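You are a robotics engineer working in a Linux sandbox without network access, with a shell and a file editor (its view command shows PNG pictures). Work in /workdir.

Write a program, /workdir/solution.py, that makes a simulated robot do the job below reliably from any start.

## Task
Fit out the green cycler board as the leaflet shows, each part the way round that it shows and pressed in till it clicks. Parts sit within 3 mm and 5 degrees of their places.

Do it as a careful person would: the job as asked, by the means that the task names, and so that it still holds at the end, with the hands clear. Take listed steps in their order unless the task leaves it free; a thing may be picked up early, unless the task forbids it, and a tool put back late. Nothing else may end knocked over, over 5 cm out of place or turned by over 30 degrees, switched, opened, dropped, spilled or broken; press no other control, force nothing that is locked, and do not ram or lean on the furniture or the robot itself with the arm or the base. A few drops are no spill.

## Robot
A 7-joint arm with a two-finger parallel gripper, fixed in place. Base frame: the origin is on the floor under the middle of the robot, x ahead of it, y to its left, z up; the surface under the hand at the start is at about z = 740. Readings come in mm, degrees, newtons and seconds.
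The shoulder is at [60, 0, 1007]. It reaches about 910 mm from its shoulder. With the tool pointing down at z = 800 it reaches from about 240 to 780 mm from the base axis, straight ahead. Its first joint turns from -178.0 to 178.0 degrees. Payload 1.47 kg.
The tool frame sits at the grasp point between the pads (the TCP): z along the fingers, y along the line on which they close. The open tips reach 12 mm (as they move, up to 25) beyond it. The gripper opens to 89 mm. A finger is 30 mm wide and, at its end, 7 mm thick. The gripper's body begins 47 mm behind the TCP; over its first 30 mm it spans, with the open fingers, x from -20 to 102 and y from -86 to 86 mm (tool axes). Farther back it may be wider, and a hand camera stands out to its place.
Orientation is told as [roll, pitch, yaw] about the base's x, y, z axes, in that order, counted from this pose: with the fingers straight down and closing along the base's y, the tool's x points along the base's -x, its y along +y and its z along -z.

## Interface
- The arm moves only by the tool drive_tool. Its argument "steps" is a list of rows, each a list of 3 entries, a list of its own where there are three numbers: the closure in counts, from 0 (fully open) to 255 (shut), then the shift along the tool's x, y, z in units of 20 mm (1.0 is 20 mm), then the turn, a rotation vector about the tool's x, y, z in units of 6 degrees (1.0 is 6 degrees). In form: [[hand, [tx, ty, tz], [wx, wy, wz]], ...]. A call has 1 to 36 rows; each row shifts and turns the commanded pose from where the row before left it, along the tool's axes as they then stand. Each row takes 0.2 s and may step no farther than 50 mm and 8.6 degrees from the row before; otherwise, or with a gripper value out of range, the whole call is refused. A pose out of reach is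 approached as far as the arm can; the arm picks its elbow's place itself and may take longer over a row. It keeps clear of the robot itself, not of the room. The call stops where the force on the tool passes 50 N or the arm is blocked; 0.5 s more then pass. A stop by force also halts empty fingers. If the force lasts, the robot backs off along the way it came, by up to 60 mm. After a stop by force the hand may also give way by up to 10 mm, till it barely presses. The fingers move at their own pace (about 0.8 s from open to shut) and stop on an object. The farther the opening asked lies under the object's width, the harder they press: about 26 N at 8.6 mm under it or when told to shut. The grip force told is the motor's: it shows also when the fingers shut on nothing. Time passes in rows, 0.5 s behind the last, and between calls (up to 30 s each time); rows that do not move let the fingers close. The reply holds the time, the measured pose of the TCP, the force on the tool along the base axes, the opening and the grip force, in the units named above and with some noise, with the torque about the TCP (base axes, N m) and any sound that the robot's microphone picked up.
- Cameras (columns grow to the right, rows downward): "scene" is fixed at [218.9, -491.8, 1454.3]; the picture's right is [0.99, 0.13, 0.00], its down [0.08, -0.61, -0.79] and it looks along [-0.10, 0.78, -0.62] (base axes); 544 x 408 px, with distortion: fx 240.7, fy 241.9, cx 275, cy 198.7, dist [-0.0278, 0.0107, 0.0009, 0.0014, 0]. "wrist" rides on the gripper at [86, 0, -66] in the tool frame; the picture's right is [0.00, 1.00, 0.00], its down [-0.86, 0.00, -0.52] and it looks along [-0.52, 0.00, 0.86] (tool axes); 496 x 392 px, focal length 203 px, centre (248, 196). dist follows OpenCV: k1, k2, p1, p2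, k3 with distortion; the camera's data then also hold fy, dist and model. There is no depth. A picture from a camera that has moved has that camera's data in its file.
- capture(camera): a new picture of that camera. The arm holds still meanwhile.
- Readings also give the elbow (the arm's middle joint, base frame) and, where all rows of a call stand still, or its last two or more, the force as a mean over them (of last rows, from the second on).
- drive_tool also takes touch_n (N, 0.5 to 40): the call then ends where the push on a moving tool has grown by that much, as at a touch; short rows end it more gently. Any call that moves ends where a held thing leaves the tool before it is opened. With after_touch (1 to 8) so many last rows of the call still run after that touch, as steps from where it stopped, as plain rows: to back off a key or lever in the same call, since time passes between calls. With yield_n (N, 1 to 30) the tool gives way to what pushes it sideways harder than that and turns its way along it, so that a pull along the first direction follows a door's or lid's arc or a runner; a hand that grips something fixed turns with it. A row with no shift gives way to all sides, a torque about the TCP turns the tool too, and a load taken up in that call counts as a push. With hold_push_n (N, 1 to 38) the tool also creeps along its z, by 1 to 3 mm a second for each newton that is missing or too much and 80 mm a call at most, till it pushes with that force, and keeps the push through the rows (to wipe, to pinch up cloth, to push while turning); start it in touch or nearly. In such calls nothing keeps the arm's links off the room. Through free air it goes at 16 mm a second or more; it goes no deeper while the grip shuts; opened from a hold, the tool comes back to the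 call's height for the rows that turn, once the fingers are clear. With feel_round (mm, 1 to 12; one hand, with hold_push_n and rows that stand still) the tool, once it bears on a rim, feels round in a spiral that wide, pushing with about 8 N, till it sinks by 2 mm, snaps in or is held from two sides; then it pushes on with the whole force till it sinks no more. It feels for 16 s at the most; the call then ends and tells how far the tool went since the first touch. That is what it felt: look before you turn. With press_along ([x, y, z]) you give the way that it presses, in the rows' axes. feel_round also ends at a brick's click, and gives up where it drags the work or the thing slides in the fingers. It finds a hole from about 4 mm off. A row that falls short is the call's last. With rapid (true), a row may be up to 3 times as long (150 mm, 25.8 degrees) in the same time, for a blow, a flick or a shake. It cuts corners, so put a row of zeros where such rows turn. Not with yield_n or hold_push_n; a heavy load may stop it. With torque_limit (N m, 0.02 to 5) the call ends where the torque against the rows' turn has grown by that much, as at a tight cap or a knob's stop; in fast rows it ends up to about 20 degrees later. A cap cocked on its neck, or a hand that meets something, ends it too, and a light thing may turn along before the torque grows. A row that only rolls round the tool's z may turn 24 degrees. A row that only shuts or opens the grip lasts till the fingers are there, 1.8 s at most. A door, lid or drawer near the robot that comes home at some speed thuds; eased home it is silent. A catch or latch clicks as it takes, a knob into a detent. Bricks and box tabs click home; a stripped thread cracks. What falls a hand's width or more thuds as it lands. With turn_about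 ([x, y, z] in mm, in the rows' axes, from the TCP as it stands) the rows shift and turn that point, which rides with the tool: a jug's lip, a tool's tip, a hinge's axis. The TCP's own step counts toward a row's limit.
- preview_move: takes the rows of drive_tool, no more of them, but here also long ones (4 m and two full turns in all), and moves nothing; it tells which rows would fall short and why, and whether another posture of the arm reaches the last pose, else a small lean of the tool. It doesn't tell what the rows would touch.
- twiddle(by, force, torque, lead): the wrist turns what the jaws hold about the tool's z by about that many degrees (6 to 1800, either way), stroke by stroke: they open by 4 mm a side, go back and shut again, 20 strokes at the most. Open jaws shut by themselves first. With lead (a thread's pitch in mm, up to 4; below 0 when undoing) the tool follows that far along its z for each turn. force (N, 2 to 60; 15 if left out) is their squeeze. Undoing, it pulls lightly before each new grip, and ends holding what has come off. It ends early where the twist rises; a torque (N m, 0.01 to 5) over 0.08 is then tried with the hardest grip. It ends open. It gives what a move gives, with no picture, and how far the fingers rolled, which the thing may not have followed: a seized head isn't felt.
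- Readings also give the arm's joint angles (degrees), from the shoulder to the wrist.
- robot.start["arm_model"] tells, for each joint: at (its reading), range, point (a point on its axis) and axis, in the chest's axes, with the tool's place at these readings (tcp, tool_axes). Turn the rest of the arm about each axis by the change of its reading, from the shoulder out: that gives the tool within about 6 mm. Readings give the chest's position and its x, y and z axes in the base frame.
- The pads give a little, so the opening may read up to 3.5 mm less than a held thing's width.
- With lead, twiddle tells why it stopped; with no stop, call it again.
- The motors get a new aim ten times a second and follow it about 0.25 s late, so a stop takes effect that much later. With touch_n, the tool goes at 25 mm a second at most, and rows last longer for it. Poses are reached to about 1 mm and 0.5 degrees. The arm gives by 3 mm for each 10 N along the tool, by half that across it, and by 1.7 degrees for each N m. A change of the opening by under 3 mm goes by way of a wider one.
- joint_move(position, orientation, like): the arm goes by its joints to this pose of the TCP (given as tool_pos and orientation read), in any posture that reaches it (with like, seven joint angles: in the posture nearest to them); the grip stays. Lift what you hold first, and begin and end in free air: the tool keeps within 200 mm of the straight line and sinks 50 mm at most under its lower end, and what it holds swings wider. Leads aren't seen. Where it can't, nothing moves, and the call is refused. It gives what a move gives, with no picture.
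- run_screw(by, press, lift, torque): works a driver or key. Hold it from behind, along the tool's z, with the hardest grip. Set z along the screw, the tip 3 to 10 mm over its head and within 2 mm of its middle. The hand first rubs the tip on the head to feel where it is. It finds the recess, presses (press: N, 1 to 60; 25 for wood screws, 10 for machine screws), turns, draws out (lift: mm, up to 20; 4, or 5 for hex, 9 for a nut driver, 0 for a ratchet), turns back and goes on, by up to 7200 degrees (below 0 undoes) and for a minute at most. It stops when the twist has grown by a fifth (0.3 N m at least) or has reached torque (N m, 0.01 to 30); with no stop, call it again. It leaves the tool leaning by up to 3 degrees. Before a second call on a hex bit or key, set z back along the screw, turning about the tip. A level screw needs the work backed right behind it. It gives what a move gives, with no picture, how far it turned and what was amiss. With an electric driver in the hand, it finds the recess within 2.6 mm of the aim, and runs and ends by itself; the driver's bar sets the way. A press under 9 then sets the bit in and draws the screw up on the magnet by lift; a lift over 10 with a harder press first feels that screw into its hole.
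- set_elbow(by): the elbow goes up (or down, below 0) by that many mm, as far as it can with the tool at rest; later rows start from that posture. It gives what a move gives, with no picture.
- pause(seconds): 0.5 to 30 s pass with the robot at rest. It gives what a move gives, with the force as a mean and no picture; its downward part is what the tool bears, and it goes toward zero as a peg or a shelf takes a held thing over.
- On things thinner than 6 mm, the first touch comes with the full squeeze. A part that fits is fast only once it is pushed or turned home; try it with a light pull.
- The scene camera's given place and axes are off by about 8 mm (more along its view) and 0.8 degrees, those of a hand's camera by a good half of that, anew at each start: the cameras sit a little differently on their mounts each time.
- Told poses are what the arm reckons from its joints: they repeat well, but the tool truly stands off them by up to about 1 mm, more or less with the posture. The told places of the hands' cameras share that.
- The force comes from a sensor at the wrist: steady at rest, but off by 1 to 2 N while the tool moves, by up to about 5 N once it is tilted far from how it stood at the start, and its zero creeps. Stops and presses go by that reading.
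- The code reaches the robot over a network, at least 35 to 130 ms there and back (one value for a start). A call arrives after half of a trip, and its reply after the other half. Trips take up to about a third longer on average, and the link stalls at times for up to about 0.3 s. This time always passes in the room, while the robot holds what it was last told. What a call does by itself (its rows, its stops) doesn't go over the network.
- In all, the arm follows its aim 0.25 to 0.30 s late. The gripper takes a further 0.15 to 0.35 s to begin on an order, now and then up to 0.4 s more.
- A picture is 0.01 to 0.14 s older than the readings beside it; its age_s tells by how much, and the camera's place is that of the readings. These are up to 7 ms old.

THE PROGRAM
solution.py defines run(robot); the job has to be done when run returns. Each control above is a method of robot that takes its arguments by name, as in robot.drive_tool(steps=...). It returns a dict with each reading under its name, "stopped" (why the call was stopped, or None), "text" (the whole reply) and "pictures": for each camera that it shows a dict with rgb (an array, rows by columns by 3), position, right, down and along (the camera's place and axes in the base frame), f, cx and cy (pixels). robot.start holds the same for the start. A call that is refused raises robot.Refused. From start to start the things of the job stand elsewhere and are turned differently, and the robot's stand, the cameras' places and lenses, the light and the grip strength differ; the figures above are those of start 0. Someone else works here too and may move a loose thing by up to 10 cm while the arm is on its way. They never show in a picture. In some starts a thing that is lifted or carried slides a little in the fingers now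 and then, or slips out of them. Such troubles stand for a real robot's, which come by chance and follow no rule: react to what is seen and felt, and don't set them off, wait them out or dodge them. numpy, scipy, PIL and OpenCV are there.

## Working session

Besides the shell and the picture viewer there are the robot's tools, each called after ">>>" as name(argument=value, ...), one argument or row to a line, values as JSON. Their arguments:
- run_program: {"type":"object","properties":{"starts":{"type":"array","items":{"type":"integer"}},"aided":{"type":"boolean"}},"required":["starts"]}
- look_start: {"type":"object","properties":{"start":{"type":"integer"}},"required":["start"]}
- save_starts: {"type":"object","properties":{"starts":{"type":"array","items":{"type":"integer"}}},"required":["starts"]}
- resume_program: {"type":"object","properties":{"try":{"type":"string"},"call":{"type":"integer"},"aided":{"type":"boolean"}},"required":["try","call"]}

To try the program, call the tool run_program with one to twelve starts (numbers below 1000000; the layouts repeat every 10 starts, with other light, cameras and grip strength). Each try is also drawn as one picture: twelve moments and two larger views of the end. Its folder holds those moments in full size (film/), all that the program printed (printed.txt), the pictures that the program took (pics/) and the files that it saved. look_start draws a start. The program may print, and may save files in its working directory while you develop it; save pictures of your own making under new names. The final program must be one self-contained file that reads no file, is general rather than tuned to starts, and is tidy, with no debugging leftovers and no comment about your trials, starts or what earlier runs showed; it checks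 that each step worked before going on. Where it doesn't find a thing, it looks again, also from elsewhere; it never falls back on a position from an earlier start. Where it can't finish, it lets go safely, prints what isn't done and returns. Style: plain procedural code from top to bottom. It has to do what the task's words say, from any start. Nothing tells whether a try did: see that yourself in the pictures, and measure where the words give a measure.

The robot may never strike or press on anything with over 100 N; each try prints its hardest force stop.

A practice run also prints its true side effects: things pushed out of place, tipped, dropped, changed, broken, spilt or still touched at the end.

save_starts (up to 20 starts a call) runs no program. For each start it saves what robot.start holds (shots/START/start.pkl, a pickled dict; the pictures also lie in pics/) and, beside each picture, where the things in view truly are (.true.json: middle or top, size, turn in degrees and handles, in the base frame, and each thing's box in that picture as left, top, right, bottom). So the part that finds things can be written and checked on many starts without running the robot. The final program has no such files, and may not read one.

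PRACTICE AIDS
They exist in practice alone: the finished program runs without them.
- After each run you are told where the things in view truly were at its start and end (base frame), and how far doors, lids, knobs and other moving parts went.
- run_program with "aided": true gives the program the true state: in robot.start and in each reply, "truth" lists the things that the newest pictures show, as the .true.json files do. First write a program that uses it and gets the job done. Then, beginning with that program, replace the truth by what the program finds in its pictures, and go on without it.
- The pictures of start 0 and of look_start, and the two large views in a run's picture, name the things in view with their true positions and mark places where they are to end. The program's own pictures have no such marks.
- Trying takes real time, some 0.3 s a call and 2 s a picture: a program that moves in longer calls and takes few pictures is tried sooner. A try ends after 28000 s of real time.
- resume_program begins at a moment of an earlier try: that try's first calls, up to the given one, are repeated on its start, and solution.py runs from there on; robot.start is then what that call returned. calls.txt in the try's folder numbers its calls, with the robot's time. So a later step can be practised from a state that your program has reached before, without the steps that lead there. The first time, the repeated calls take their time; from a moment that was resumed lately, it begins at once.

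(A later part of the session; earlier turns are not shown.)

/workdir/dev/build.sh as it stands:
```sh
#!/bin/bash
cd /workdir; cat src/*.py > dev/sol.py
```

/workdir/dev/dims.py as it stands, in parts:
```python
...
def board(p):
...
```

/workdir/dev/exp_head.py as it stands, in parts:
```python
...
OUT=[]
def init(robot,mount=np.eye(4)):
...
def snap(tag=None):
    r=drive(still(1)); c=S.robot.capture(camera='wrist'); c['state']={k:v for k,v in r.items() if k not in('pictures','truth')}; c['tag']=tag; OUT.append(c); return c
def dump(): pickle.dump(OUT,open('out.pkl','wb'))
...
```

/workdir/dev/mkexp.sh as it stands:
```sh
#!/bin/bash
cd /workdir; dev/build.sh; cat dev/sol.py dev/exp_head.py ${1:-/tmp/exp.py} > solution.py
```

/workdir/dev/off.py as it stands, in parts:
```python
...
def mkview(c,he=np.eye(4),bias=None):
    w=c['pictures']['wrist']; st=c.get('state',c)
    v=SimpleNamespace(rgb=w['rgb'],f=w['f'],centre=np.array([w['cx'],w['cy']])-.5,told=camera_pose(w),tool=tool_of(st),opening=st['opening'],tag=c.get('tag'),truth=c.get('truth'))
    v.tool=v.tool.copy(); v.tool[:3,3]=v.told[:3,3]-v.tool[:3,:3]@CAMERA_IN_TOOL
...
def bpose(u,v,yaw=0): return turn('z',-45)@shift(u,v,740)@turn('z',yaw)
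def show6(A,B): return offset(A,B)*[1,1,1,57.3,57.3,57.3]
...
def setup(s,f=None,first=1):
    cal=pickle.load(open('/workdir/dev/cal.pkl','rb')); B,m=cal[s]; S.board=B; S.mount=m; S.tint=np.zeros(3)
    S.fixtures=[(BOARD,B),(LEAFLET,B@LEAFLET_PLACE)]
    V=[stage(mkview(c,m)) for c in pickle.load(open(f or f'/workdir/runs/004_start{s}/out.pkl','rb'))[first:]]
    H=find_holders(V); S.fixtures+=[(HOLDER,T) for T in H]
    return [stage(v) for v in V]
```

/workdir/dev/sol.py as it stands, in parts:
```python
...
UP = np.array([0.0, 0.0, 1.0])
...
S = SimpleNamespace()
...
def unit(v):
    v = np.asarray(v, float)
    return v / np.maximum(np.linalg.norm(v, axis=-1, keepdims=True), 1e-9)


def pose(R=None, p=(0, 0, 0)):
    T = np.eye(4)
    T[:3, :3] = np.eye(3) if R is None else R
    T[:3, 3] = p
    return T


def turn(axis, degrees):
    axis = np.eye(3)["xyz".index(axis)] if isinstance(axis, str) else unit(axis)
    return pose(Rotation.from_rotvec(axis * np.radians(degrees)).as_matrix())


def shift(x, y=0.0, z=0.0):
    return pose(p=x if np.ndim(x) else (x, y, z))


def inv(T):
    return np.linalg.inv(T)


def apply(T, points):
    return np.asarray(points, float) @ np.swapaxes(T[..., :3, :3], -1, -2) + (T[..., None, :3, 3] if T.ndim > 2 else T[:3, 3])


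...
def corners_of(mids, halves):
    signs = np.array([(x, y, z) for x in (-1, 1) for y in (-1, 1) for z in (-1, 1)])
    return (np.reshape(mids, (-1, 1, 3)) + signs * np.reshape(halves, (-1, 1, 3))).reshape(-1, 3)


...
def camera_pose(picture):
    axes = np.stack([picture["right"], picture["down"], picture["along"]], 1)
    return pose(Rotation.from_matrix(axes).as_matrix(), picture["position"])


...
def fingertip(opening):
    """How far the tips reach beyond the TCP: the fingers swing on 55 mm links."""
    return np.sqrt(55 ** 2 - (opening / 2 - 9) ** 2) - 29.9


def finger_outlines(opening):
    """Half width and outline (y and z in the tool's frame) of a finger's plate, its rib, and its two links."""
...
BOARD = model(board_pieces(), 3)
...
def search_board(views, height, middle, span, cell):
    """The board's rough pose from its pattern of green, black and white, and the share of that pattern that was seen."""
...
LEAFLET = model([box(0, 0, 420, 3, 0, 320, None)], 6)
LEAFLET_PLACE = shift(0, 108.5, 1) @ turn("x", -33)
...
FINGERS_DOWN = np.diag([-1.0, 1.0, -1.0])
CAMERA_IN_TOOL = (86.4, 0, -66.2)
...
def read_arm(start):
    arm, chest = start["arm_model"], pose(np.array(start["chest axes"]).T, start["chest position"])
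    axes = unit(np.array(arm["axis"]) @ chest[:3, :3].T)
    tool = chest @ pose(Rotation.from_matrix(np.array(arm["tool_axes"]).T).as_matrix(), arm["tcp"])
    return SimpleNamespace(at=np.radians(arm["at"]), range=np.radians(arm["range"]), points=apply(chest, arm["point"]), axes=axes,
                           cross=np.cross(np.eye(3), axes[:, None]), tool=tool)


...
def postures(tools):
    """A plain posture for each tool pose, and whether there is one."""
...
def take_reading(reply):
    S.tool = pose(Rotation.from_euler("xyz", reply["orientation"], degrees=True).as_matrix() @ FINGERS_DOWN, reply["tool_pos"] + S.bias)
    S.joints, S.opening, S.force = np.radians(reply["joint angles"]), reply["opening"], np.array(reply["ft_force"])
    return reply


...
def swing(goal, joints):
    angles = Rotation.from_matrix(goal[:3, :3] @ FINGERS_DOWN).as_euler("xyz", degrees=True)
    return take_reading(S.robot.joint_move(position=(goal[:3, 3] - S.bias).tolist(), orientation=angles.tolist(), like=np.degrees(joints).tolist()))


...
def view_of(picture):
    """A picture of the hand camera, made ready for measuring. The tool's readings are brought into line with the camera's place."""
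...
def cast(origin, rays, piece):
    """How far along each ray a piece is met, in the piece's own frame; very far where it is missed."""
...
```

```bash
cd /workdir; cat src/f_colours.py src/g_find.py dev/off.py dev/exp_head.py
```

```text
# ---------------------------------------------------------------- colours

# Each paint's colour in full light, and how far its hue strays.
PAINTS = {"bench": (92, 112, 124, 1), "foam": (195, 133, 133, 1), "board": (48, 88, 48, 1.5), "floor": (180, 140, 95, 1.5),
          "black": (52, 49, 46, 2), "white": (222, 212, 194, 1), "steel": (170, 164, 152, 2), "brass": (200, 160, 70, 2.5),
          "sky": (80, 128, 178, 1), "grey": (162, 157, 151, 1), "red": (186, 52, 43, 1.5), "yellow": (215, 168, 52, 1.5),
          "blue": (50, 74, 150, 1.5), "green": (70, 155, 72, 1.5), "orange": (205, 112, 40, 1.5), "navy": (40, 50, 100, 1.5),
          "screen": (140, 147, 112, 1)}
PAINT_NUMBER = {paint: n for n, paint in enumerate(PAINTS)}
BLANK = len(PAINTS)
CELLS, CELL_LOW, CELL_SIZE = (25, 110, 100), np.array([2.0, -1.5, -1.7]), np.array([0.15, 0.03, 0.03])


def colour_cells(rgb):
    """Colours as cells in a table of brightness and two hue ratios."""
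    light = np.log(rgb + 8.0)
    measures = np.stack([light.mean(-1), light[..., 0] - light[..., 1], light[..., 2] - light[..., 1]], -1)
    return np.ravel_multi_index(tuple(np.moveaxis((measures - CELL_LOW) / CELL_SIZE, -1, 0).astype(int)), CELLS, mode="clip")


def paint_table(red, green, blue, stray):
    """How likely each colour cell is for a paint, in light and shade and with some sheen on it."""
    rng = np.random.default_rng(0)
    light = np.exp(np.where(rng.random(30000) < 0.6, rng.normal(0, 0.3, 30000), rng.uniform(-2.2, 0, 30000)))[:, None]
    sheen = np.exp(rng.normal(-4.8, 1.4, (30000, 1))) - 0.008
    lit = light * ((np.array([red, green, blue]) / 255) ** 2.2 + sheen)
    counts = np.bincount(colour_cells(255 * lit.clip(0, 1) ** (1 / 2.2)), minlength=np.prod(CELLS)).reshape(CELLS) / 30000
    return sum(share * ndimage.gaussian_filter(counts, (0.6, wide * stray, wide * stray)) for share, wide in ((0.85, 0.9), (0.15, 2))).ravel()


LIKELY = np.float32([paint_table(*paint) for paint in PAINTS.values()] + [np.zeros(np.prod(CELLS))])
ANY_PAINT, ANY_COLOUR = LIKELY.sum(0), np.float32(2e-5)


def cast(origin, rays, piece):
    """How far along each ray a piece is met, in the piece's own frame; very far where it is missed."""
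    scale = 1 / np.where(np.abs(rays) < 1e-6, np.float32(1e-6), rays)
    middle, reach = np.float32(piece.mid - origin) * scale, np.float32(piece.half) * np.abs(scale)
    enter, leave = middle - reach, middle + reach
    if piece.kind == "round":
        a, start = (rays[..., :2] ** 2).sum(-1) + 1e-9, (origin - piece.mid)[..., :2]
        closest = -(rays[..., :2] * start).sum(-1) / a
        inside = closest ** 2 + (piece.half[0] ** 2 - (start ** 2).sum(-1)) / a
        enter[..., 0], leave[..., 0] = closest - np.sqrt(inside.clip(0)), np.where(inside > 0, closest + np.sqrt(inside.clip(0)), -1e6)
    enter = np.maximum(np.maximum(enter[..., 0], enter[..., 1]), enter[..., 2])
    leave = np.minimum(np.minimum(leave[..., 0], leave[..., 1]), leave[..., 2])
    return np.where((enter < leave) & (enter > 0), enter, np.float32(1e6))


def window(view, points, border):
    """The rows and columns of a picture that hold these points, which are given in the camera's axes."""
    pixel, depth = project(view, points)
    size = view.rgb.shape[1::-1]
    if depth.max() < 10:
        return slice(0, 0), slice(0, 0)
    low, high = np.clip(pixel.min(0) - border, 0, size).astype(int), np.clip(pixel.max(0) + border + 1, 0, size).astype(int)
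    return slice(low[1], high[1]), slice(low[0], high[0])


def draw(view, things, painted):
    """Enters things in a view's pictures of depth and of the paint that is to be expected."""
    for shape, T in things:
        M = inv(view.cam) @ T
        for piece in shape.solids:
            part = window(view, apply(M, corners_of(piece.mid, piece.half)), 3)
            if view.rays[part].size:
                depth = cast(inv(M)[:3, 3], view.rays[part] @ np.float32(M[:3, :3]), piece)
                known = painted and piece.paint is not None
                depth = depth if known else cv2.erode(depth, np.ones((3, 3), np.uint8))
                front = depth < view.depth[part]
                view.depth[part][front], view.expected[part][front] = depth[front], PAINT_NUMBER[piece.paint] if known else BLANK


def stage(view):
    """Works out what a view should show of the bench, the board, the holders and the leaflet, and takes the cast out of its colours."""
    rows, columns = view.rgb.shape[:2]
    view.cam = view.told @ S.mount
    view.rays = np.float32(np.dstack([*np.meshgrid(np.arange(columns) - view.centre[0], np.arange(rows) - view.centre[1]), np.full((rows, columns), view.f)]) / view.f)
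    to_board = inv(S.board) @ view.cam
    rays = view.rays @ to_board[:3, :3].T
    hand, bench = hand_depths(view), np.float32(to_board[2, 3] / np.maximum(-rays[..., 2], 1e-3))
    x, y = np.moveaxis(to_board[:2, 3] + rays[..., :2] * bench[..., None], -1, 0)
    on_bench = (x > BENCH[0][0] - 300) & (x < BENCH[0][1]) & (y > BENCH[1][0] + 10) & (y < BENCH[1][1])
    view.depth = np.minimum(hand, bench)
    view.expected = np.where(hand < bench, BLANK, np.where(on_bench, PAINT_NUMBER["bench"], PAINT_NUMBER["floor"])).astype(np.uint8)
    draw(view, S.fixtures, True)
    smooth = cv2.GaussianBlur(view.rgb.astype(np.float32), (0, 0), 0.6)
    light, expected = np.log(smooth[::3, ::3] + 8), view.expected[::3, ::3]
    errors = np.vstack([np.log(np.add(PAINTS[paint][:3], 8)) - light[expected == PAINT_NUMBER[paint]] for paint in ("bench", "foam")])
    for within in (0.15, 0.08, 0.05):
        fitting = errors[np.ptp(errors - S.tint, axis=1) < within]
        tint = np.median(fitting, 0) if len(fitting) > 300 else S.tint
        S.tint = tint
    view.colours = (smooth + 8) * np.float32(np.exp(S.tint)) - 8
    view.cells, view.light = colour_cells(view.colours), np.log(view.colours + 8).mean(2)
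    return view


def cut(view, middle, reach, others, whole=False):
    """The piece of a staged view round a place, with the other parts blanked out; None if it does not show that place."""
    pixel, depth = project(view, apply(inv(view.cam), middle))
    if depth < 20 and not whole:
        return None
    part = (slice(0, None), slice(0, None)) if whole else window(view, apply(inv(view.cam), corners_of(middle, np.full(3, reach))), 8)
    if min(view.rgb[part].shape[:2]) < 12:
        return None
    piece = SimpleNamespace(**vars(view))
    for name in ("rgb", "slopes", "rays", "depth", "expected", "cells", "light"):
        setattr(piece, name, getattr(view, name)[part].copy())
    piece.centre = view.centre - (part[1].start, part[0].start)
    draw(piece, others, False)
    return piece


def evidence(view, paint):
    """For each pixel, from -1 to 1, how much better this paint explains it than what is expected there or any other paint."""
    own = LIKELY[PAINT_NUMBER[paint]][view.cells]
    odds = (own + ANY_COLOUR / 8) / (LIKELY[view.expected, view.cells] + 0.02 * (ANY_PAINT[view.cells] - own) + ANY_COLOUR)
    return np.where(view.expected == BLANK, 0, (np.log(odds) / 2).clip(-1, 1)).astype(np.float32)


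# ---------------------------------------------------------------- finding things

CUBE_TURNS = np.array([pose(R) for R in Rotation.create_group("O").as_matrix()])
RESTING = np.array([turn("z", yaw) @ T for T in (turn("x", 0), turn("x", 90), turn("y", 90)) for yaw in range(0, 180, 12)])
ANY_TURNS = np.array([pose(R) for R in Rotation.random(400, 0).as_matrix()])


def brightness(paint):
    return np.log(np.add(PAINTS[paint][:3], 8)).mean()


def views_round(views, shape, middle, reach, others):
    """The pieces of these views round a place, each with its evidence for the paint of every piece of a part."""
    pieces = [piece for piece in (cut(view, middle, reach, others) for view in views) if piece is not None]
    for piece in pieces:
        found = {paint: evidence(piece, paint) for paint in {b.paint for b in shape.pieces} - set(PRINTS)}
        found.update({paint: found[shape.paint].clip(0) for paint in PRINTS})
        piece.evidence = np.dstack([found[b.paint] for b in shape.pieces])
    return pieces


def colour_fit(views, shape, Ts, fine):
    """For each pose: the area of the part's skin that the colours and marks bear out, less the area that they speak against,
    and the area that should show."""
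    skin = np.float32(shape.skins[fine])
    piece, borne, shown = skin[:, 8].astype(int), np.zeros(len(Ts)), np.zeros(len(Ts))
    pins = np.array([n > 0 and not is_mark(b) for n, b in enumerate(shape.pieces)])[piece]
    for view in views:
        M = inv(view.cam) @ Ts
        eye = np.float32(inv(M)[:, :3, 3])
        facing = (eye @ skin[:, 3:6].T - (skin[:, :3] * skin[:, 3:6]).sum(1)) / np.linalg.norm(eye, axis=1)[:, None]
        facing[:, pins] *= ~blocked(skin[None, pins, :3], eye[:, None], shape.inner[0][:1], shape.inner[1][:1])
        pixel, depth = project(view, apply(np.float32(M), skin[:, :3]))
        rows, columns = view.depth.shape
        row, column = (pixel[..., 1] + 0.5).clip(0, rows - 1).astype(int), (pixel[..., 0] + 0.5).clip(0, columns - 1).astype(int)
        area = facing.clip(0) * skin[:, 6] * in_picture(view, pixel, depth, 0) * (view.depth[row, column] > depth - 3)
        borne += (area * view.evidence[row, column, piece]).sum(1)
        shown += (area * (view.expected[row, column] != BLANK)).sum(1)
        for n, b in enumerate(shape.pieces if fine else ()):
            due = PRINTS[b.paint] if b.paint in PRINTS else 0.4 * (brightness(b.paint) - brightness(shape.paint))
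            if is_mark(b) and abs(due) > 0.08:
                mark, plain = piece == n, (skin[:, 7] == skin[piece == n, 7][0]) & (piece == 0)
                on, off = ((area * view.light[row, column])[:, k].sum(1) / (area[:, k].sum(1) + 1e-6) for k in (mark, plain))
                borne += 3 * area[:, mark].sum(1) * (((on - off) / due).clip(-0.3, 1) - 0.4)
    return borne, shown


def merit(views, shape, Ts, fine):
    """How well each pose agrees with the views; no part reaches into the bench."""
    sunk = (S.board[2, 3] - 1.5 - apply(Ts, shape.corners)[..., 2].min(1)).clip(0)
    total = colour_fit(views, shape, Ts, fine)[0] - 0.6 * len(views) * np.prod(shape.body.half) ** (1 / 3) * sunk
    if fine:
        found, count = edge_support(views, shape, Ts)
        total += 8 * (found - 0.35 * count)
    return total


def climb(views, shape, Ts, sizes):
    """Tries random steps of these sizes (mm) from each pose, and keeps the best."""
    rng, middle = np.random.default_rng(1), shift(shape.body.mid)
    for size in sizes:
        steps = rng.normal(size=(len(Ts), 12, 6)) * size * np.repeat([1, 1.2 / shape.body.half.max()], 3)
        steps[:, 0], steps[:, 1:5, 3:], steps[:, 5:9, :3] = 0, 0, 0
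        tried = nudged(np.repeat(Ts @ middle, 12, 0), steps.reshape(-1, 6)) @ inv(middle)
        Ts = tried[merit(views, shape, tried, False).reshape(-1, 12).argmax(1) + 12 * np.arange(len(Ts))]
    return Ts


def best_of(views, shape, Ts, count, fine):
    """The best few of these poses that differ from each other."""
    kept = np.zeros((0, 4, 4))
    for T in Ts[np.argsort(-merit(views, shape, Ts, fine))]:
        if len(kept) < count and not same_pose(shape, kept, T, 2, 12).any():
            kept = np.concatenate([kept, T[None]])
    return kept


def same_pose(shape, Ts, T, mm, degrees):
    if shape.round:
        apart = np.degrees(np.arccos((Ts[..., :3, 2] @ T[:3, 2]).clip(-1, 1)))
    else:
        apart = np.min([angle_between(Ts, T @ turn("z", a)) for a in shape.fits], 0)
    return (apart < degrees) & (np.linalg.norm((Ts - T)[..., :3, :] @ np.r_[shape.body.mid, 1], axis=-1) < mm)


def turned_over(shape, Ts):
    """These poses with the part's body left where it is, but its faces swapped in all ways that keep roughly its outline."""
    middle, half = shift(shape.body.mid), shape.body.half
    swaps = CUBE_TURNS[np.abs(np.log(np.abs(CUBE_TURNS[:, :3, :3]) @ half / half)).max(1) < 0.4]
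    return (Ts[:, None] @ middle @ swaps @ inv(middle)).reshape(-1, 4, 4)


def judge(views, shape, Ts):
    """The best of these poses once they are fitted to the edges, with how sure it is (up to about 1) and its lead over the next."""
    Ts = best_of(views, shape, refine(views, shape, Ts, [4, 3, 3, 2, 2, 2]), 2, True)
    merits, (borne, shown), (found, count) = merit(views, shape, Ts, True), colour_fit(views, shape, Ts, True), edge_support(views, shape, Ts)
    least = 2 * np.prod(shape.body.half) ** (2 / 3) * max(len(views), 2) / 2
    return SimpleNamespace(shape=shape, pose=Ts[0], colour=borne[0] / max(shown[0], least), edges=found[0] / max(count[0], 30),
                           lead=(merits[0] - merits[-1]) / max(shown[0], least) if len(Ts) > 1 else 1.0)


def locate(views, shape, middle, others, seeds=()):
    """The pose of a part that lies about here, whichever way up."""
    views = views_round(views, shape, middle, shape.body.half.max() + 20, others)
    Ts = shift(middle) @ np.concatenate([RESTING, ANY_TURNS]) @ shift(-shape.body.mid)
    Ts = np.concatenate([best_of(views, shape, Ts[:len(RESTING)], 8, False), best_of(views, shape, Ts, 12, False)])
    Ts = best_of(views, shape, climb(views, shape, Ts, [3, 3, 2, 2]), 6, False)
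    Ts = best_of(views, shape, refine(views, shape, climb(views, shape, Ts, [2, 1.5, 1, 1]), [5, 4, 3]), 2, True)
    Ts = best_of(views, shape, turned_over(shape, np.array([*Ts, *seeds])), 8, True)
    return judge(views, shape, np.concatenate([Ts, climb(views, shape, Ts, [1.5, 1, 0.7])]))


def grid_of(bounds, cell, heights):
    """Points in the base frame, by height, y and x of the board's frame."""
    z, y, x = np.meshgrid(heights, np.arange(*bounds[1], cell), np.arange(*bounds[0], cell), indexing="ij")
    return np.float32(apply(S.board, np.stack([x, y, z], -1)))


def spots(views, shapes, bounds, others):
    """For each kind of part: the places where the views agree on its colours, best first."""
    points = grid_of(bounds, 4, np.arange(3, 56, 4))
    total, count = np.zeros((len(shapes),) + points.shape[:-1], np.float32), np.zeros(points.shape[:-1], np.float32)
    for view in views:
        view = cut(view, points.mean((0, 1, 2)), np.ptp(bounds, axis=1).max() * 0.75, others, True)
        pixel, depth = project(view, apply(np.float32(inv(view.cam)), points))
        seen = in_picture(view, pixel, depth) & (depth < 600)
        seen[seen] = (nearest(view.depth, pixel[seen]) > depth[seen]) & (nearest(view.expected, pixel[seen]) != BLANK)
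        count += seen
        for k, shape in enumerate(shapes):
            found = np.max([evidence(view, b.paint) * (1 if b.paint == shape.paint or b.paint == "screen" else 0.3)
                            for b in shape.pieces if b.paint not in PRINTS], 0)
            total[k][seen] += nearest(found, pixel[seen])
    for k, shape in enumerate(shapes):
        size = np.prod(shape.body.half) ** (1 / 3) / 4
        agreed = ndimage.gaussian_filter(np.where(count > 1, total[k] / (count + 1), 0).clip(0) ** 2, 0.55 * size, mode="constant")
        peaks = np.argwhere((agreed == ndimage.maximum_filter(agreed, int(4 * size) | 1)) & (agreed > 0.03))
        yield sorted(((agreed[tuple(p)], points[tuple(p)].astype(float)) for p in peaks), key=lambda spot: -spot[0])


def find_holders(views):
    """The foam holders' poses."""
    points = grid_of(BENCH, 2, [17])[0]
    total, count = np.zeros(points.shape[:2]), np.zeros(points.shape[:2])
    for view in views:
        found, seen = from_above(view, points, evidence(view, "foam"))
        total, count = total + found * seen, count + seen
    patches = cv2.morphologyEx(np.uint8(total > 0.4 * count), cv2.MORPH_OPEN, np.ones((7, 7), np.uint8))
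    holders = []
    for outline in cv2.findContours(patches, cv2.RETR_EXTERNAL, cv2.CHAIN_APPROX_SIMPLE)[0]:
        (x, y), (wide, deep), yaw = cv2.minAreaRect(outline)
        if 4 * wide * deep > 20000:
            T = S.board @ shift(BENCH[0][0] + 2 * x, BENCH[1][0] + 2 * y) @ turn("z", yaw + 90 * (wide > deep))
            holders.append(refine(views, HOLDER, T[None], [6, 6, 4, 3, 2, 2], (T, np.diag([0, 0, 1e4, 1e8, 1e8, 0])))[0])
    return holders
import sys,pickle,time; sys.path.insert(0,'/workdir/dev')
from sol import *
import sol
np.set_printoptions(precision=2,suppress=True,linewidth=170)
def save(n,im): cv2.imwrite(f'/tmp/{n}.png',np.ascontiguousarray(im[:,:,::-1]))
def grid(ims,nc):
    ims=list(ims)
    while len(ims)%nc: ims.append(ims[0]*0)
    return np.vstack([np.hstack(ims[i:i+nc]) for i in range(0,len(ims),nc)])
def gam(im,g=.7): return (255*(im/255.)**g).astype('u1')
def tool_of(st): return pose(Rotation.from_euler('xyz',st['orientation'],degrees=True).as_matrix()@np.diag([-1.,1,-1]),st['tool_pos'])
def mkview(c,he=np.eye(4),bias=None):
    w=c['pictures']['wrist']; st=c.get('state',c)
    v=SimpleNamespace(rgb=w['rgb'],f=w['f'],centre=np.array([w['cx'],w['cy']])-.5,told=camera_pose(w),tool=tool_of(st),opening=st['opening'],tag=c.get('tag'),truth=c.get('truth'))
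    v.tool=v.tool.copy(); v.tool[:3,3]=v.told[:3,3]-v.tool[:3,:3]@CAMERA_IN_TOOL
    v.lens=None; v.cam=v.told@he; v.slopes=slopes_of(v.rgb); v.depth=hand_depths(v); return v
def zoomv(v,P,half=26,n=260,items=(),screens=()):
    t=v.cam[:3,3]; a=unit(P-t); r=unit(np.cross(a,[1e-3,0,1.])); d=np.cross(a,r); dist=np.linalg.norm(P-t)
    g=(np.arange(n)+.5-n/2)/n*2*half; X,Y=np.meshgrid(g,g)
    uv,dd=project(v,apply(inv(v.cam),P+X[...,None]*r+Y[...,None]*d))
    im=gam(cv2.remap(v.rgb,uv[...,0].astype('f4'),uv[...,1].astype('f4'),cv2.INTER_CUBIC))
    for sh,T in items:
        s=edges_seen(v,sh,T[None])[0]; Q=apply(T,sh.edges[s,:3])-t
        xy=np.c_[Q@r,Q@d]/(Q@a)[:,None]*dist/(2*half)*n+n/2-.5
        for p in xy: cv2.circle(im,tuple(int(k) for k in np.round(p*4)),4,(255,0,255),-1,cv2.LINE_AA,2)
    return im
def mkscene(c):
    w=c['pictures']['scene']; return SimpleNamespace(rgb=w['rgb'],f=w['f'],centre=np.array([w['cx'],w['cy']])-.5,cam=camera_pose(w),lens=w.get('dist'),depth=np.full(w['rgb'].shape[:2],1e6,'f4'))
def bpose(u,v,yaw=0): return turn('z',-45)@shift(u,v,740)@turn('z',yaw)
def show6(A,B): return offset(A,B)*[1,1,1,57.3,57.3,57.3]
def calib(V,rough):
    r=[board_in_view(v,rough) for v in V]; ok=[i for i,x in enumerate(r) if x[1]>.25]
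    b,m=calibrate([V[i] for i in ok],[r[i][0] for i in ok],740); return b,m,np.array([x[1] for x in r])
def setup(s,f=None,first=1):
    cal=pickle.load(open('/workdir/dev/cal.pkl','rb')); B,m=cal[s]; S.board=B; S.mount=m; S.tint=np.zeros(3)
    S.fixtures=[(BOARD,B),(LEAFLET,B@LEAFLET_PLACE)]
    V=[stage(mkview(c,m)) for c in pickle.load(open(f or f'/workdir/runs/004_start{s}/out.pkl','rb'))[first:]]
    H=find_holders(V); S.fixtures+=[(HOLDER,T) for T in H]
    return [stage(v) for v in V]

import pickle
np.set_printoptions(precision=2,suppress=True,linewidth=170)
OUT=[]
def init(robot,mount=np.eye(4)):
    S.robot=robot; S.bias=np.zeros(3); S.pictures=0; S.closure=0; S.mount=mount; S.arm=read_arm(robot.start); take_reading(robot.start)
def go(T):
    q,ok=postures(T[None])
    if not ok[0]: print('no ik',T[:3,3]); return
    return swing(T,q[0])
def snap(tag=None):
    r=drive(still(1)); c=S.robot.capture(camera='wrist'); c['state']={k:v for k,v in r.items() if k not in('pictures','truth')}; c['tag']=tag; OUT.append(c); return c
def dump(): pickle.dump(OUT,open('out.pkl','wb'))
def extra(r):
    return ' | '.join(l for l in r['text'].split('\n') if not any(l.startswith(k) for k in ('t:','tool_pos','orientation','ft_','opening','finger_force','joint angles','elbow','chest')))
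def grip(z,x,corner_at,cx,w):
    z,x=unit(z),unit(x); R=np.stack([x,np.cross(z,x),z],1)
    return pose(R,np.array(corner_at)-R@[cx,0,fingertip(w)])
def show(T):
    B=turn('z',-45)
    return np.r_[B[:3,:3].T@(S.tool-T)[:3,3],np.degrees(offset(T,S.tool)[3:])]
def lift(h,T): return shift(0,0,h)@T
def resume(robot,s,closure,mount):
    S.robot=robot; S.bias=np.zeros(3); S.pictures=0; S.closure=closure; S.mount=mount; S.arm=read_arm(pickle.load(open(f'/workdir/shots/{s}/start.pkl','rb'))); drive(still(1)); photograph()
def preview(T):
    o=offset(S.tool,T); return S.robot.preview_move(steps=[[S.closure,(o[:3]/20).tolist(),(np.degrees(o[3:])/6).tolist()]])['text']
```

View /workdir/start0/pics/000_scene.png

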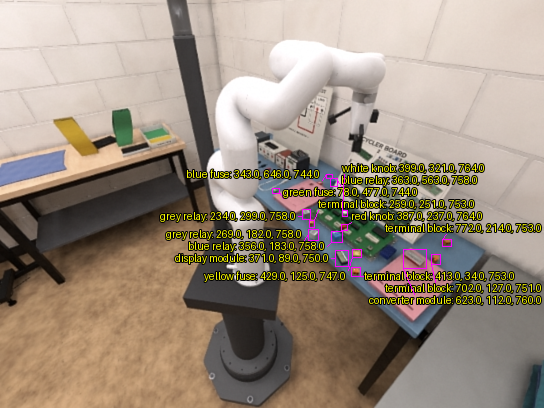

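View /workdir/start0/pics/000_wrist.png

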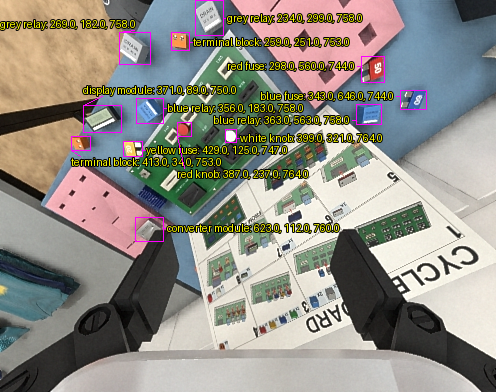

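```bash
cd /workdir; cat > /tmp/t.py <<'E'
import sys; sys.path.insert(0,'dev')
from off import *
tr=pickle.load(open('dev/truth.pkl','rb'))
BC={0:(106,490),1:(157,541),2:(156,541),3:(310,490),4:(156,490),5:(207,540),6:(258,490),7:(157,490),8:(157,541),9:(157,490)}
print(tr[0][0])
for L in range(10):
    B=bpose(*BC[L]); print('L',L)
    for t in tr[L]:
        p=apply(inv(B),t['centre']) if 'centre' in t else None
        print('  ',t['name'][:16],np.round(p).astype(int),round(t.get('yaw',0)),round(t.get('tilt',0)),end=';')
    print()
E
python /tmp/t.py
```

```text
{'name': 'blue relay', 'centre': [356.0, 183.0, 758.0], 'size': [27.0, 27.0, 36.0], 'yaw': -150.0, 'tilt': 0, 'foot_top_z': [740.0, 776.0]}
L 0
   blue relay [  16 -109   18] -150 0;   red fuse [-291  117    4] 23 90;   terminal block [ 162 -174   13] -2 0;   grey relay [-152 -113   18] 116 0;   yellow fuse [109 -98   7] -2 95;   terminal block [301  96  11] -126 90;   grey relay [ -44 -171   18] 54 0;   blue fuse [-320  209    4] 179 90;   blue relay [-247  165   18] 97 0;   green fuse [-388  -98    4] -49 90;   terminal block [-100 -129   13] 84 0;   converter module [255  30  20] -48 0;   display module [  93 -165   10] 111 0;   red knob [  0 -49  24] 146 0;   white knob [-51  19  24] -23 0;   heat sink [180 -11  11] 46 0;   terminal block [289 207  13] 15 0;
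L 1
   blue relay [-368  143   18] 33 0;   red fuse [ -24 -112    4] -90 90;   terminal block [378  20  13] -172 0;   grey relay [-388 -105   18] -175 0;   yellow fuse [-70 -95   8] -26 99;   terminal block [  -7 -169   13] -145 0;   grey relay [ -66 -172   18] 172 0;   blue fuse [-170    5    8] -168 98;   terminal block [  49 -138   13] -72 0;   blue relay [-151 -152   18] 164 0;   green fuse [-270  115    4] -112 90;   terminal block [ 125 -126   13] -147 0;   converter module [328  78  20] -131 0;   display module [ 191 -170   10] -59 0;   red knob [341 -52  25] -10 0;   white knob [331 -88  25] -27 0;   heat sink [272 174  11] 104 0;
L 2
   blue relay [  65 -154   18] -175 0;   red fuse [-223 -168    4] -93 90;   terminal block [ 179 -149   13] 15 0;   grey relay [-122 -152   18] -131 0;   yellow fuse [-276 -182    4] -37 90;   terminal block [ 137 -149   13] -7 0;   grey relay [-174  -47   18] 130 55;   blue fuse [-295  146    4] 129 90;   terminal block [376 -58  13] -82 0;   blue relay [-387  -94   18] 89 0;   green fuse [-362 -163    4] 142 90;   terminal block [ -45 -112   13] 136 0;   converter module [236  55  20] -45 0;   display module [169  -9  12] 52 45;   red knob [ 97 -40  24] -107 0;   white knob [ 2  7 24] -49 0;
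L 3
   blue relay [-117 -153   18] 56 0;   red fuse [  29 -135    4] 126 90;   terminal block [372 -23  13] -60 0;   grey relay [-304  147   18] -4 0;   yellow fuse [-171 -170    4] 139 90;   terminal block [  90 -139   13] -20 0;   grey relay [-316 -172   18] 134 0;   blue fuse [-183  -71    7] -24 87;   terminal block [ 207 -161   13] 30 0;   blue relay [-258 -170   18] -151 0;   green fuse [ -45 -146    4] 109 90;   terminal block [176  53   8] -127 90;   converter module [232  56  20] -45 0;   display module [293 202  10] 143 0;   red knob [ 143 -140    8] -167 0;   white knob [ 258 -165    8] 58 0;
L 4
   blue relay [-440  -87   18] -132 0;   red fuse [  68 -119    4] 123 90;   terminal block [ 123 -115   13] -94 0;   grey relay [-395   69   18] 173 0;   yellow fuse [-169  -99    4] -83 90;   terminal block [179   4  13] -159 0;   grey relay [ -82 -119   18] 41 0;   blue fuse [-127 -157    4] -149 90;   terminal block [180  51  11] 153 90;   blue relay [-321  210   18] -142 0;   green fuse [-179  -38    6] -135 73;   terminal block [ -10 -122   13] -20 0;   converter module [279 221  10] 42 0;   display module [ 375 -124    9] 50 29;   white knob [ 7 10 24] -113 0;   heat sink [279 108  14] 135 41;   red knob [220 -22  25] -120 0;   module holder [278 -22  12] -45 0;   relay holder [-276  -22    8] -45 0;   white plug [-419   -5    6] -45 90;
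L 5
   blue relay [-387  103   18] 107 0;   red fuse [-320  194    4] 153 90;   terminal block [  59 -124   11] -133 90;   grey relay [-146 -131   18] 126 0;   yellow fuse [-261  139    4] 81 90;   terminal block [385  60  13] 29 0;   grey relay [-378 -126   18] -1 0;   blue fuse [-324 -168    4] -37 90;   terminal block [383 -58  13] -114 0;   blue relay [-301    5   26] 135 0;   green fuse [-290  260    4] 151 90;   terminal block [ 320 -156   13] 86 0;   converter module [183 -21  13] -139 34;   display module [ 141 -110   10] 132 0;   red knob [179  55   8] 129 0;   white knob [ 161 -162    8] -159 0;
L 6
   blue relay [-365  144   18] -137 0;   red fuse [-359 -156    4] -67 90;   terminal block [ 382 -100   13] 47 0;   grey relay [-286  175   18] -34 0;   yellow fuse [-387 -105    4] -111 90;   terminal block [ 150 -122   13] 34 0;   grey relay [-100 -127   13] -161 90;   blue fuse [-241 -160    4] 69 90;   terminal block [  25 -115   13] -113 0;   blue relay [-382   92   18] 18 0;   green fuse [-134 -144    4] 161 90;   terminal block [185  81  13] -122 0;   converter module [369  64  13] -133 33;   display module [277 -12  20] -45 0;   red knob [365 124   8] 16 0;   white knob [  51 -164    8] -39 0;
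L 7
   blue relay [-177   38   16] 44 52;   red fuse [-381 -170    4] -43 90;   terminal block [181   8  15] 134 40;   grey relay [-330 -162   18] -42 0;   yellow fuse [-117 -146    4] -33 90;   terminal block [ -11 -129   11] -94 90;   grey relay [-261  266   18] 143 0;   blue fuse [-110  -98    7] 34 92;   terminal block [291 132  13] -135 0;   blue relay [-391  -75   18] 147 0;   green fuse [-286 -168    4] 52 90;   terminal block [ 179 -173   13] 28 0;   converter module [ 111 -131   10] -21 0;   display module [304 180  10] -26 0;   red knob [ 226 -126   25] -144 0;   white knob [346  83  25] 160 0;
L 8
   blue relay [-303  188   18] 93 0;   red fuse [-115 -116    4] 174 90;   terminal block [373 194  13] 88 0;   grey relay [-179   66   18] -131 0;   yellow fuse [ -62 -137    4] -52 90;   terminal block [ 276 -175   13] 59 0;   grey relay [-178    3   18] -125 47;   blue fuse [-255 -175    4] 48 90;   terminal block [378  28  13] -126 0;   blue relay [-378  -45   18] 18 0;   green fuse [-445 -117    4] -138 90;   terminal block [ 358 -173   13] 86 0;   converter module [ 149 -113   10] -139 0;   display module [285 116  15] 31 18;   red knob [147  74  24] 112 0;   white knob [ 115 -176    8] 81 0;
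L 9
   blue relay [  12 -129   13] 117 90;   red fuse [-179    7    5] 44 77;   terminal block [ 383 -158   13] 27 0;   grey relay [-383  152   18] 84 0;   yellow fuse [-153 -135    4] 147 90;   terminal block [ -77 -136   13] -69 0;   grey relay [-400   56   18] -24 0;   blue fuse [-291 -167    4] 15 90;   terminal block [ 385 -101    8] 27 90;   blue relay [-402 -104   15] 132 82;   green fuse [-252  211    4] -156 90;   converter module [  81 -103   14] -115 11;   display module [167 -83  14] -175 39;   red knob [ 98 -40  24] 42 0;   white knob [187 -18  10] 56 90;   heat sink [271 120  16] -159 14;   terminal block [303 211  13] 32 0;
```

```bash
cd /workdir; ls runs/005_start9 runs/004_start20; for d in runs/004_start2*; do stat -c '%y %n' $d/out.pkl $d/calls.txt; done | cut -c12-19,36- | paste - - ; cat > /tmp/t.py <<'E'
import sys; sys.path.insert(0,'dev')
from off import *
cal=pickle.load(open('dev/cal.pkl','rb'))
B,m=cal[9]
for c in pickle.load(open('runs/005_start9/out.pkl','rb')):
    if c.get('tag')==-1:
        v=mkview(c,m); M=inv(B)@v.tool; C=inv(B)@v.cam
        print(M[:3,3],M[:3,2],M[:3,0],'cam',C[:3,3],C[:3,2])
V=setup(24)
for sh,T in S.fixtures[2:]: print((inv(S.board)@T)[:3,3])
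E
python /tmp/t.py
```

```text
runs/004_start20:
calls.txt
film
film.png
out.pkl
pics
printed.txt
solution.py

runs/005_start9:
calls.txt
film
film.png
out.pkl
pics
printed.txt
solution.py
17:22:43 runs/004_start20/out.pkl	00:00:00 runs/004_start20/calls.txt
17:22:27 runs/004_start21/out.pkl	00:00:00 runs/004_start21/calls.txt
17:21:59 runs/004_start22/out.pkl	00:00:00 runs/004_start22/calls.txt
17:22:23 runs/004_start23/out.pkl	00:00:00 runs/004_start23/calls.txt
17:22:18 runs/004_start24/out.pkl	00:00:00 runs/004_start24/calls.txt
17:21:59 runs/004_start25/out.pkl	00:00:00 runs/004_start25/calls.txt
17:21:54 runs/004_start26/out.pkl	00:00:00 runs/004_start26/calls.txt
17:22:00 runs/004_start27/out.pkl	00:00:00 runs/004_start27/calls.txt
17:22:21 runs/004_start28/out.pkl	00:00:00 runs/004_start28/calls.txt
17:22:40 runs/004_start29/out.pkl	00:00:00 runs/004_start29/calls.txt
[ 7.22  0.49 93.54] [-0.28  0.   -0.96] [-0.96  0.    0.28] cam [-57.98   1.22 185.43] [ 0.26 -0.   -0.96]
[  2.49 -21.06 108.28] [-0.    0.07 -1.  ] [-0.    1.    0.07] cam [  3.04  61.96 184.46] [-0.   -0.46 -0.89]
[-31.95  -0.12 126.63] [-0.14 -0.   -0.99] [ 0.99  0.   -0.14] cam [ 65.18  -0.52 183.73] [-0.63 -0.   -0.77]
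[ 39.76  21.79 147.41] [ 0.29  0.18 -0.94] [-0.81 -0.48 -0.34] cam [-52.19 -32.57 183.25] [ 0.67  0.4  -0.63]
[277.03 -22.49   0.  ]
[-276.65  -18.7     0.  ]
```

```bash
cd /workdir
cat > src/h_room.py <<'E'


# ---------------------------------------------------------------- room for the hand

MAP_LOW, MAP_SIZE = np.array([-680, -360]), (760, 1240)
FINGER_MARGINS, BODY_MARGINS = (0.5, 1.5, 3, 5), (3, 5, 8, 12)


def height_map(things, heights):
    """A map of heights over the bench, by the square mm, with these things added."""
    heights = heights.copy()
    for shape, T in things:
        M = inv(S.board) @ T
        for piece in shape.solids:
            corners = apply(M, corners_of(piece.mid, piece.half))[:, :2] - MAP_LOW
            low, high = (np.clip(edge, 0, MAP_SIZE[::-1]).astype(int) for edge in (corners.min(0), corners.max(0) + 2))
            x, y = np.meshgrid(np.arange(low[0], high[0]) + MAP_LOW[0], np.arange(low[1], high[1]) + MAP_LOW[1])
            sky = apply(inv(M), np.stack([x, y, np.full(x.shape, 500)], -1))
            patch = heights[low[1]:high[1], low[0]:high[0]]
            np.maximum(patch, 500 - cast(sky, np.broadcast_to(np.float32(-M[2, :3]), sky.shape), piece), out=patch)
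    return heights


def widened(heights, margins):
    return np.stack([cv2.dilate(heights, np.ones((2 * int(margin) + 1,) * 2, np.uint8)) for margin in margins], -1)


def room_for(things):
    """The heights that the fingers and the rest of the hand must stay over, for each of their margins."""
    heights = height_map(things, S.heights)
    return SimpleNamespace(heights=heights, fingers=widened(heights, FINGER_MARGINS) + 0.8, body=widened(heights, BODY_MARGINS) + np.float32(BODY_MARGINS),
                           clutter=S.clutter)


def shell(x, y, z, step):
    """Points on the faces of the block that spans these three ranges."""
    axes = [np.linspace(low, high, int(np.ceil(abs(high - low) / step)) + 1) for low, high in (x, y, z)]
    points = np.stack(np.meshgrid(*axes), -1).reshape(-1, 3)
    return points[((points == points.min(0)) | (points == points.max(0))).any(1)]


def finger_points(opening, step):
    y, z = opening / 2, fingertip(opening)
    one = np.vstack([shell((-15, 15), (y, y + 6.3), (z, z - 15), step), shell((-15, 15), (y, y + 6.3), (z - 20, z - 40), 2 * step),
                     shell((-8.5, 8.5), (y + 7, y + 14), (z - 11.5, z - 42), 2 * step)])
    return np.vstack([one, one * (1, -1, 1)])


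def body_points(opening):
    links = np.array([(x, *(np.multiply(a, 1 - t) + np.multiply(b, t))) for wide, outline in finger_outlines(opening)[2:] for x in (-wide, 0, wide)
                      for a, b in zip(outline[:3], outline[1:4]) for t in (0, 0.25, 0.5, 0.75)])
    return np.vstack([links, links * (1, -1, 1), PALM])


PALM = np.vstack([shell((-22, 22), (-50, 50), (-47, -48), 14), shell((-28, 28), (-50, 50), (-85, -86), 14), shell((-35, 35), (-50, 50), (-120, -150), 25),
                  shell((-56, -28), (-16, 16), (-83, -125), 16), shell((68, 106), (-13, 13), (-62, -110), 14), shell((35, 68), (-13, 13), (-105, -130), 26),
                  [(45 * np.cos(a), 45 * np.sin(a), z) for a in np.arange(12) * np.pi / 6 for z in range(-190, -300, -25)]])


def depths_in(levels, tools, points):
    """For each pose of the tool, how deep these points of it reach into a map of heights, or into each of a stack of maps."""
    places = apply(np.float32(inv(S.board) @ tools), points)
    cells = (places[..., :2] - MAP_LOW + 0.5).astype(int)
    heights = levels[cells[..., 1].clip(0, MAP_SIZE[0] - 1), cells[..., 0].clip(0, MAP_SIZE[1] - 1)]
    return (heights - places[..., 2].reshape(places.shape[:2] + (1,) * (levels.ndim - 2))).max(1)


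def crowding(room, tools, opening, step=3.0):
    """For each pose of the hand: 0 with room to spare, more the nearer it comes to things, infinite where it would touch them."""
    fingers, body = finger_points(opening, step), body_points(opening)
    near = np.hstack([depths_in(room.fingers, tools, fingers), depths_in(room.body, tools, body)]) > 0
    unsure = depths_in(room.clutter, tools, fingers).clip(0) / 12 + (depths_in(room.clutter, tools, body) + 5).clip(0) / 4
    return np.where(near[:, 0] | near[:, 4], np.inf, near @ (0, 1.2, 0.5, 0.2, 0, 0.6, 0.3, 0.15) + unsure)
E
cat > src/i_look.py <<'E'


# ---------------------------------------------------------------- looking

def on_board(x, y, z=0.0):
    return apply(S.board, (x, y, z))


def slanted(bearing, degrees):
    """A direction that is this far off straight down, toward a bearing in the board's frame."""
    return (S.board @ turn("z", bearing) @ turn("y", -degrees))[:3, :3] @ -UP


def viewpoints(target, way, distance, room, floor):
    """Poses of the hand, with their postures, from which the camera looks at a target along about this way; best first."""
    bearing = np.degrees(np.arctan2(target[1], target[0]))
    tools, costs = [], []
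    for lean in (0, 15, 30, 45):
        for roll in range(0, 360, 15):
            R = (turn("z", bearing) @ turn("y", -lean) @ turn("z", roll))[:3, :3] @ FINGERS_DOWN
            for slant in (8, 20, 32):
                sight = R @ (-np.sin(np.radians(slant)), 0, np.cos(np.radians(slant)))
                tool = pose(R, target - distance * sight - R @ CAMERA_IN_TOOL)
                tools.append(shift(0, 0, max(0, S.board[2, 3] + floor - tool[2, 3])) @ tool)
                sight = unit(target - apply(tools[-1], CAMERA_IN_TOOL))
                costs.append(np.degrees(np.arccos(min(sight @ way, 1))) / 10 + lean / 30 + abs(slant - 26) / 30 + (tools[-1] - tool)[2, 3] / 30)
    tools = np.array(tools)
    costs = costs + 3 * crowding(room, shift(0, 0, -12) @ tools, S.opening, 10)
    order = np.argsort(costs)
    for chunk in np.array_split(order[np.isfinite(costs[order])], 8):
        if len(chunk):
            joints, good = postures(tools[chunk])
            yield from zip(tools[chunk][good], joints[good])
E
cat > /tmp/exp.py <<'E'
def scene_view(picture):
    return SimpleNamespace(rgb=picture["rgb"], f=picture["f"], centre=np.array([picture["cx"], picture["cy"]]) - 0.5, cam=camera_pose(picture), lens=picture.get("dist"), depth=np.full(picture["rgb"].shape[:2], 1e6, np.float32))
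def run(robot):
    init(robot)
    OUT.append(dict(robot.start,tag='start'))
    first=view_of(robot.start['pictures']['wrist'])
    S.board,share=search_board([first,scene_view(robot.start['pictures']['scene'])],740,S.tool[:2,3],420,5)
    log=open('log.txt','w'); print(S.board,share,file=log)
    S.heights=np.zeros(MAP_SIZE,np.float32); S.heights[300-MAP_LOW[1]:]=900
    S.heights=height_map([(BOARD,S.board),(LEAFLET,S.board@LEAFLET_PLACE)],S.heights); S.clutter=S.heights*0
    room=room_for([])
    def look(target,way,d,floor,tag):
        for n,(T,q) in enumerate(viewpoints(target,way,d,room,floor)):
            try:
                swing(T,q); snap(tag); print(tag,n,(inv(S.board)@T)[:3,3],np.degrees(q),file=log); return
            except robot.Refused as e:
                print('refused',e,file=log)
                if n>4: return
    for b,e in ((90,5),(0,38),(180,38),(-90,30),(70,35)):
        look(on_board(0,-5,22),slanted(b,e),190,90,'cal')
    for x,y,b,e in ((130,-140,160,20),(280,-140,30,20),(380,-60,180,25),(380,80,60,15),(290,190,90,20),(280,170,200,25),(200,0,-60,20),(-30,-140,0,20),(-200,-140,120,20),(-200,20,0,20),(-290,190,70,20),(-310,190,-60,20),(-390,70,180,20),(-400,-60,60,20),(-360,-140,200,20)):
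        look(on_board(x,y,10),slanted(b,e),215,130,'sur')
    dump()
E
dev/mkexp.sh; cat > /tmp/t.py <<'E'
import sys; sys.path.insert(0,'dev')
from off import *
BC={0:(106,490),1:(157,541),2:(156,541),3:(310,490),4:(156,490),5:(207,540),6:(258,490),7:(157,490),8:(157,541),9:(157,490)}
def scene_view(picture):
    return SimpleNamespace(rgb=picture["rgb"], f=picture["f"], centre=np.array([picture["cx"], picture["cy"]]) - 0.5, cam=camera_pose(picture), lens=picture.get("dist"), depth=np.full(picture["rgb"].shape[:2], 1e6, np.float32))
for s in range(0,20):
    st=pickle.load(open(f'shots/{s}/start.pkl','rb'))
    S.bias=np.zeros(3); S.pictures=0; S.closure=0; S.mount=np.eye(4); S.arm=read_arm(st); take_reading(st)
    t=time.time()
    B,share=search_board([view_of(st['pictures']['wrist']),scene_view(st['pictures']['scene'])],740,S.tool[:2,3],420,5)
    print(s,show6(bpose(*BC[s%10]),B)[[0,1,5]],round(share,2),round(time.time()-t,1),end=' | ')
S.board=B
S.heights=np.zeros(MAP_SIZE,np.float32); S.heights[300-MAP_LOW[1]:]=900
t=time.time();S.heights=height_map([(BOARD,S.board),(LEAFLET,S.board@LEAFLET_PLACE)],S.heights); S.clutter=S.heights*0
print(time.time()-t);t=time.time();room=room_for([]);print(time.time()-t);t=time.time()
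print(next(viewpoints(on_board(0,0,22),slanted(0,38),190,room,90)));print(time.time()-t, len(PALM),len(finger_points(30,3)),len(body_points(30)))
E
python /tmp/t.py
```

```text
0 [-3.12  3.63 -0.  ] 0.53 0.5 | 1 [-4.16 -4.84 -0.  ] 0.59 0.5 | 2 [ 5.16  3.67 -0.  ] 0.49 0.5 | 3 [-3.65  1.14 -0.  ] 0.65 0.5 | 4 [  5.28 -12.22  -0.  ] 0.5 0.5 | 5 [ 0.85 -7.37 -0.  ] 0.57 0.5 | 6 [ 0.94 -2.52 -0.  ] 0.39 0.5 | 7 [-6.63  3.24 -0.  ] 0.62 0.5 | 8 [ 7.2   2.49 -0.  ] 0.5 0.5 | 9 [-0.73  1.86 -0.  ] 0.63 0.5 | 10 [ 3.74 -1.53 -0.  ] 0.57 0.5 | 11 [ -6.95 -13.64  -0.  ] 0.6 0.5 | 12 [-1.78  1.99 -0.  ] 0.55 0.5 | 13 [ 0.43  4.4  -0.  ] 0.65 0.5 | 14 [ 4.65  4.69 -0.  ] 0.36 0.5 | 15 [-11.13  -2.74  -0.  ] 0.55 0.5 | 16 [ 9.43 -6.76 -0.  ] 0.42 0.5 | 17 [  6.27 -17.58  -0.  ] 0.55 0.5 | 18 [  2.09 -10.4   -0.  ] 0.51 0.5 | 19 [-1.65  4.2  -0.  ] 0.66 0.5 | 0.013051271438598633
0.04695916175842285
(array([[ -0.68,   0.74,   0.  , 449.64],
       [  0.74,   0.68,   0.  , 250.12],
       [  0.  ,   0.  ,  -1.  , 856.93],
       [  0.  ,   0.  ,   0.  ,   1.  ]]), array([ 0.57,  0.13,  0.  ,  2.23, -0.  ,  0.79, -1.74]))
0.054612159729003906 394 688 538
```

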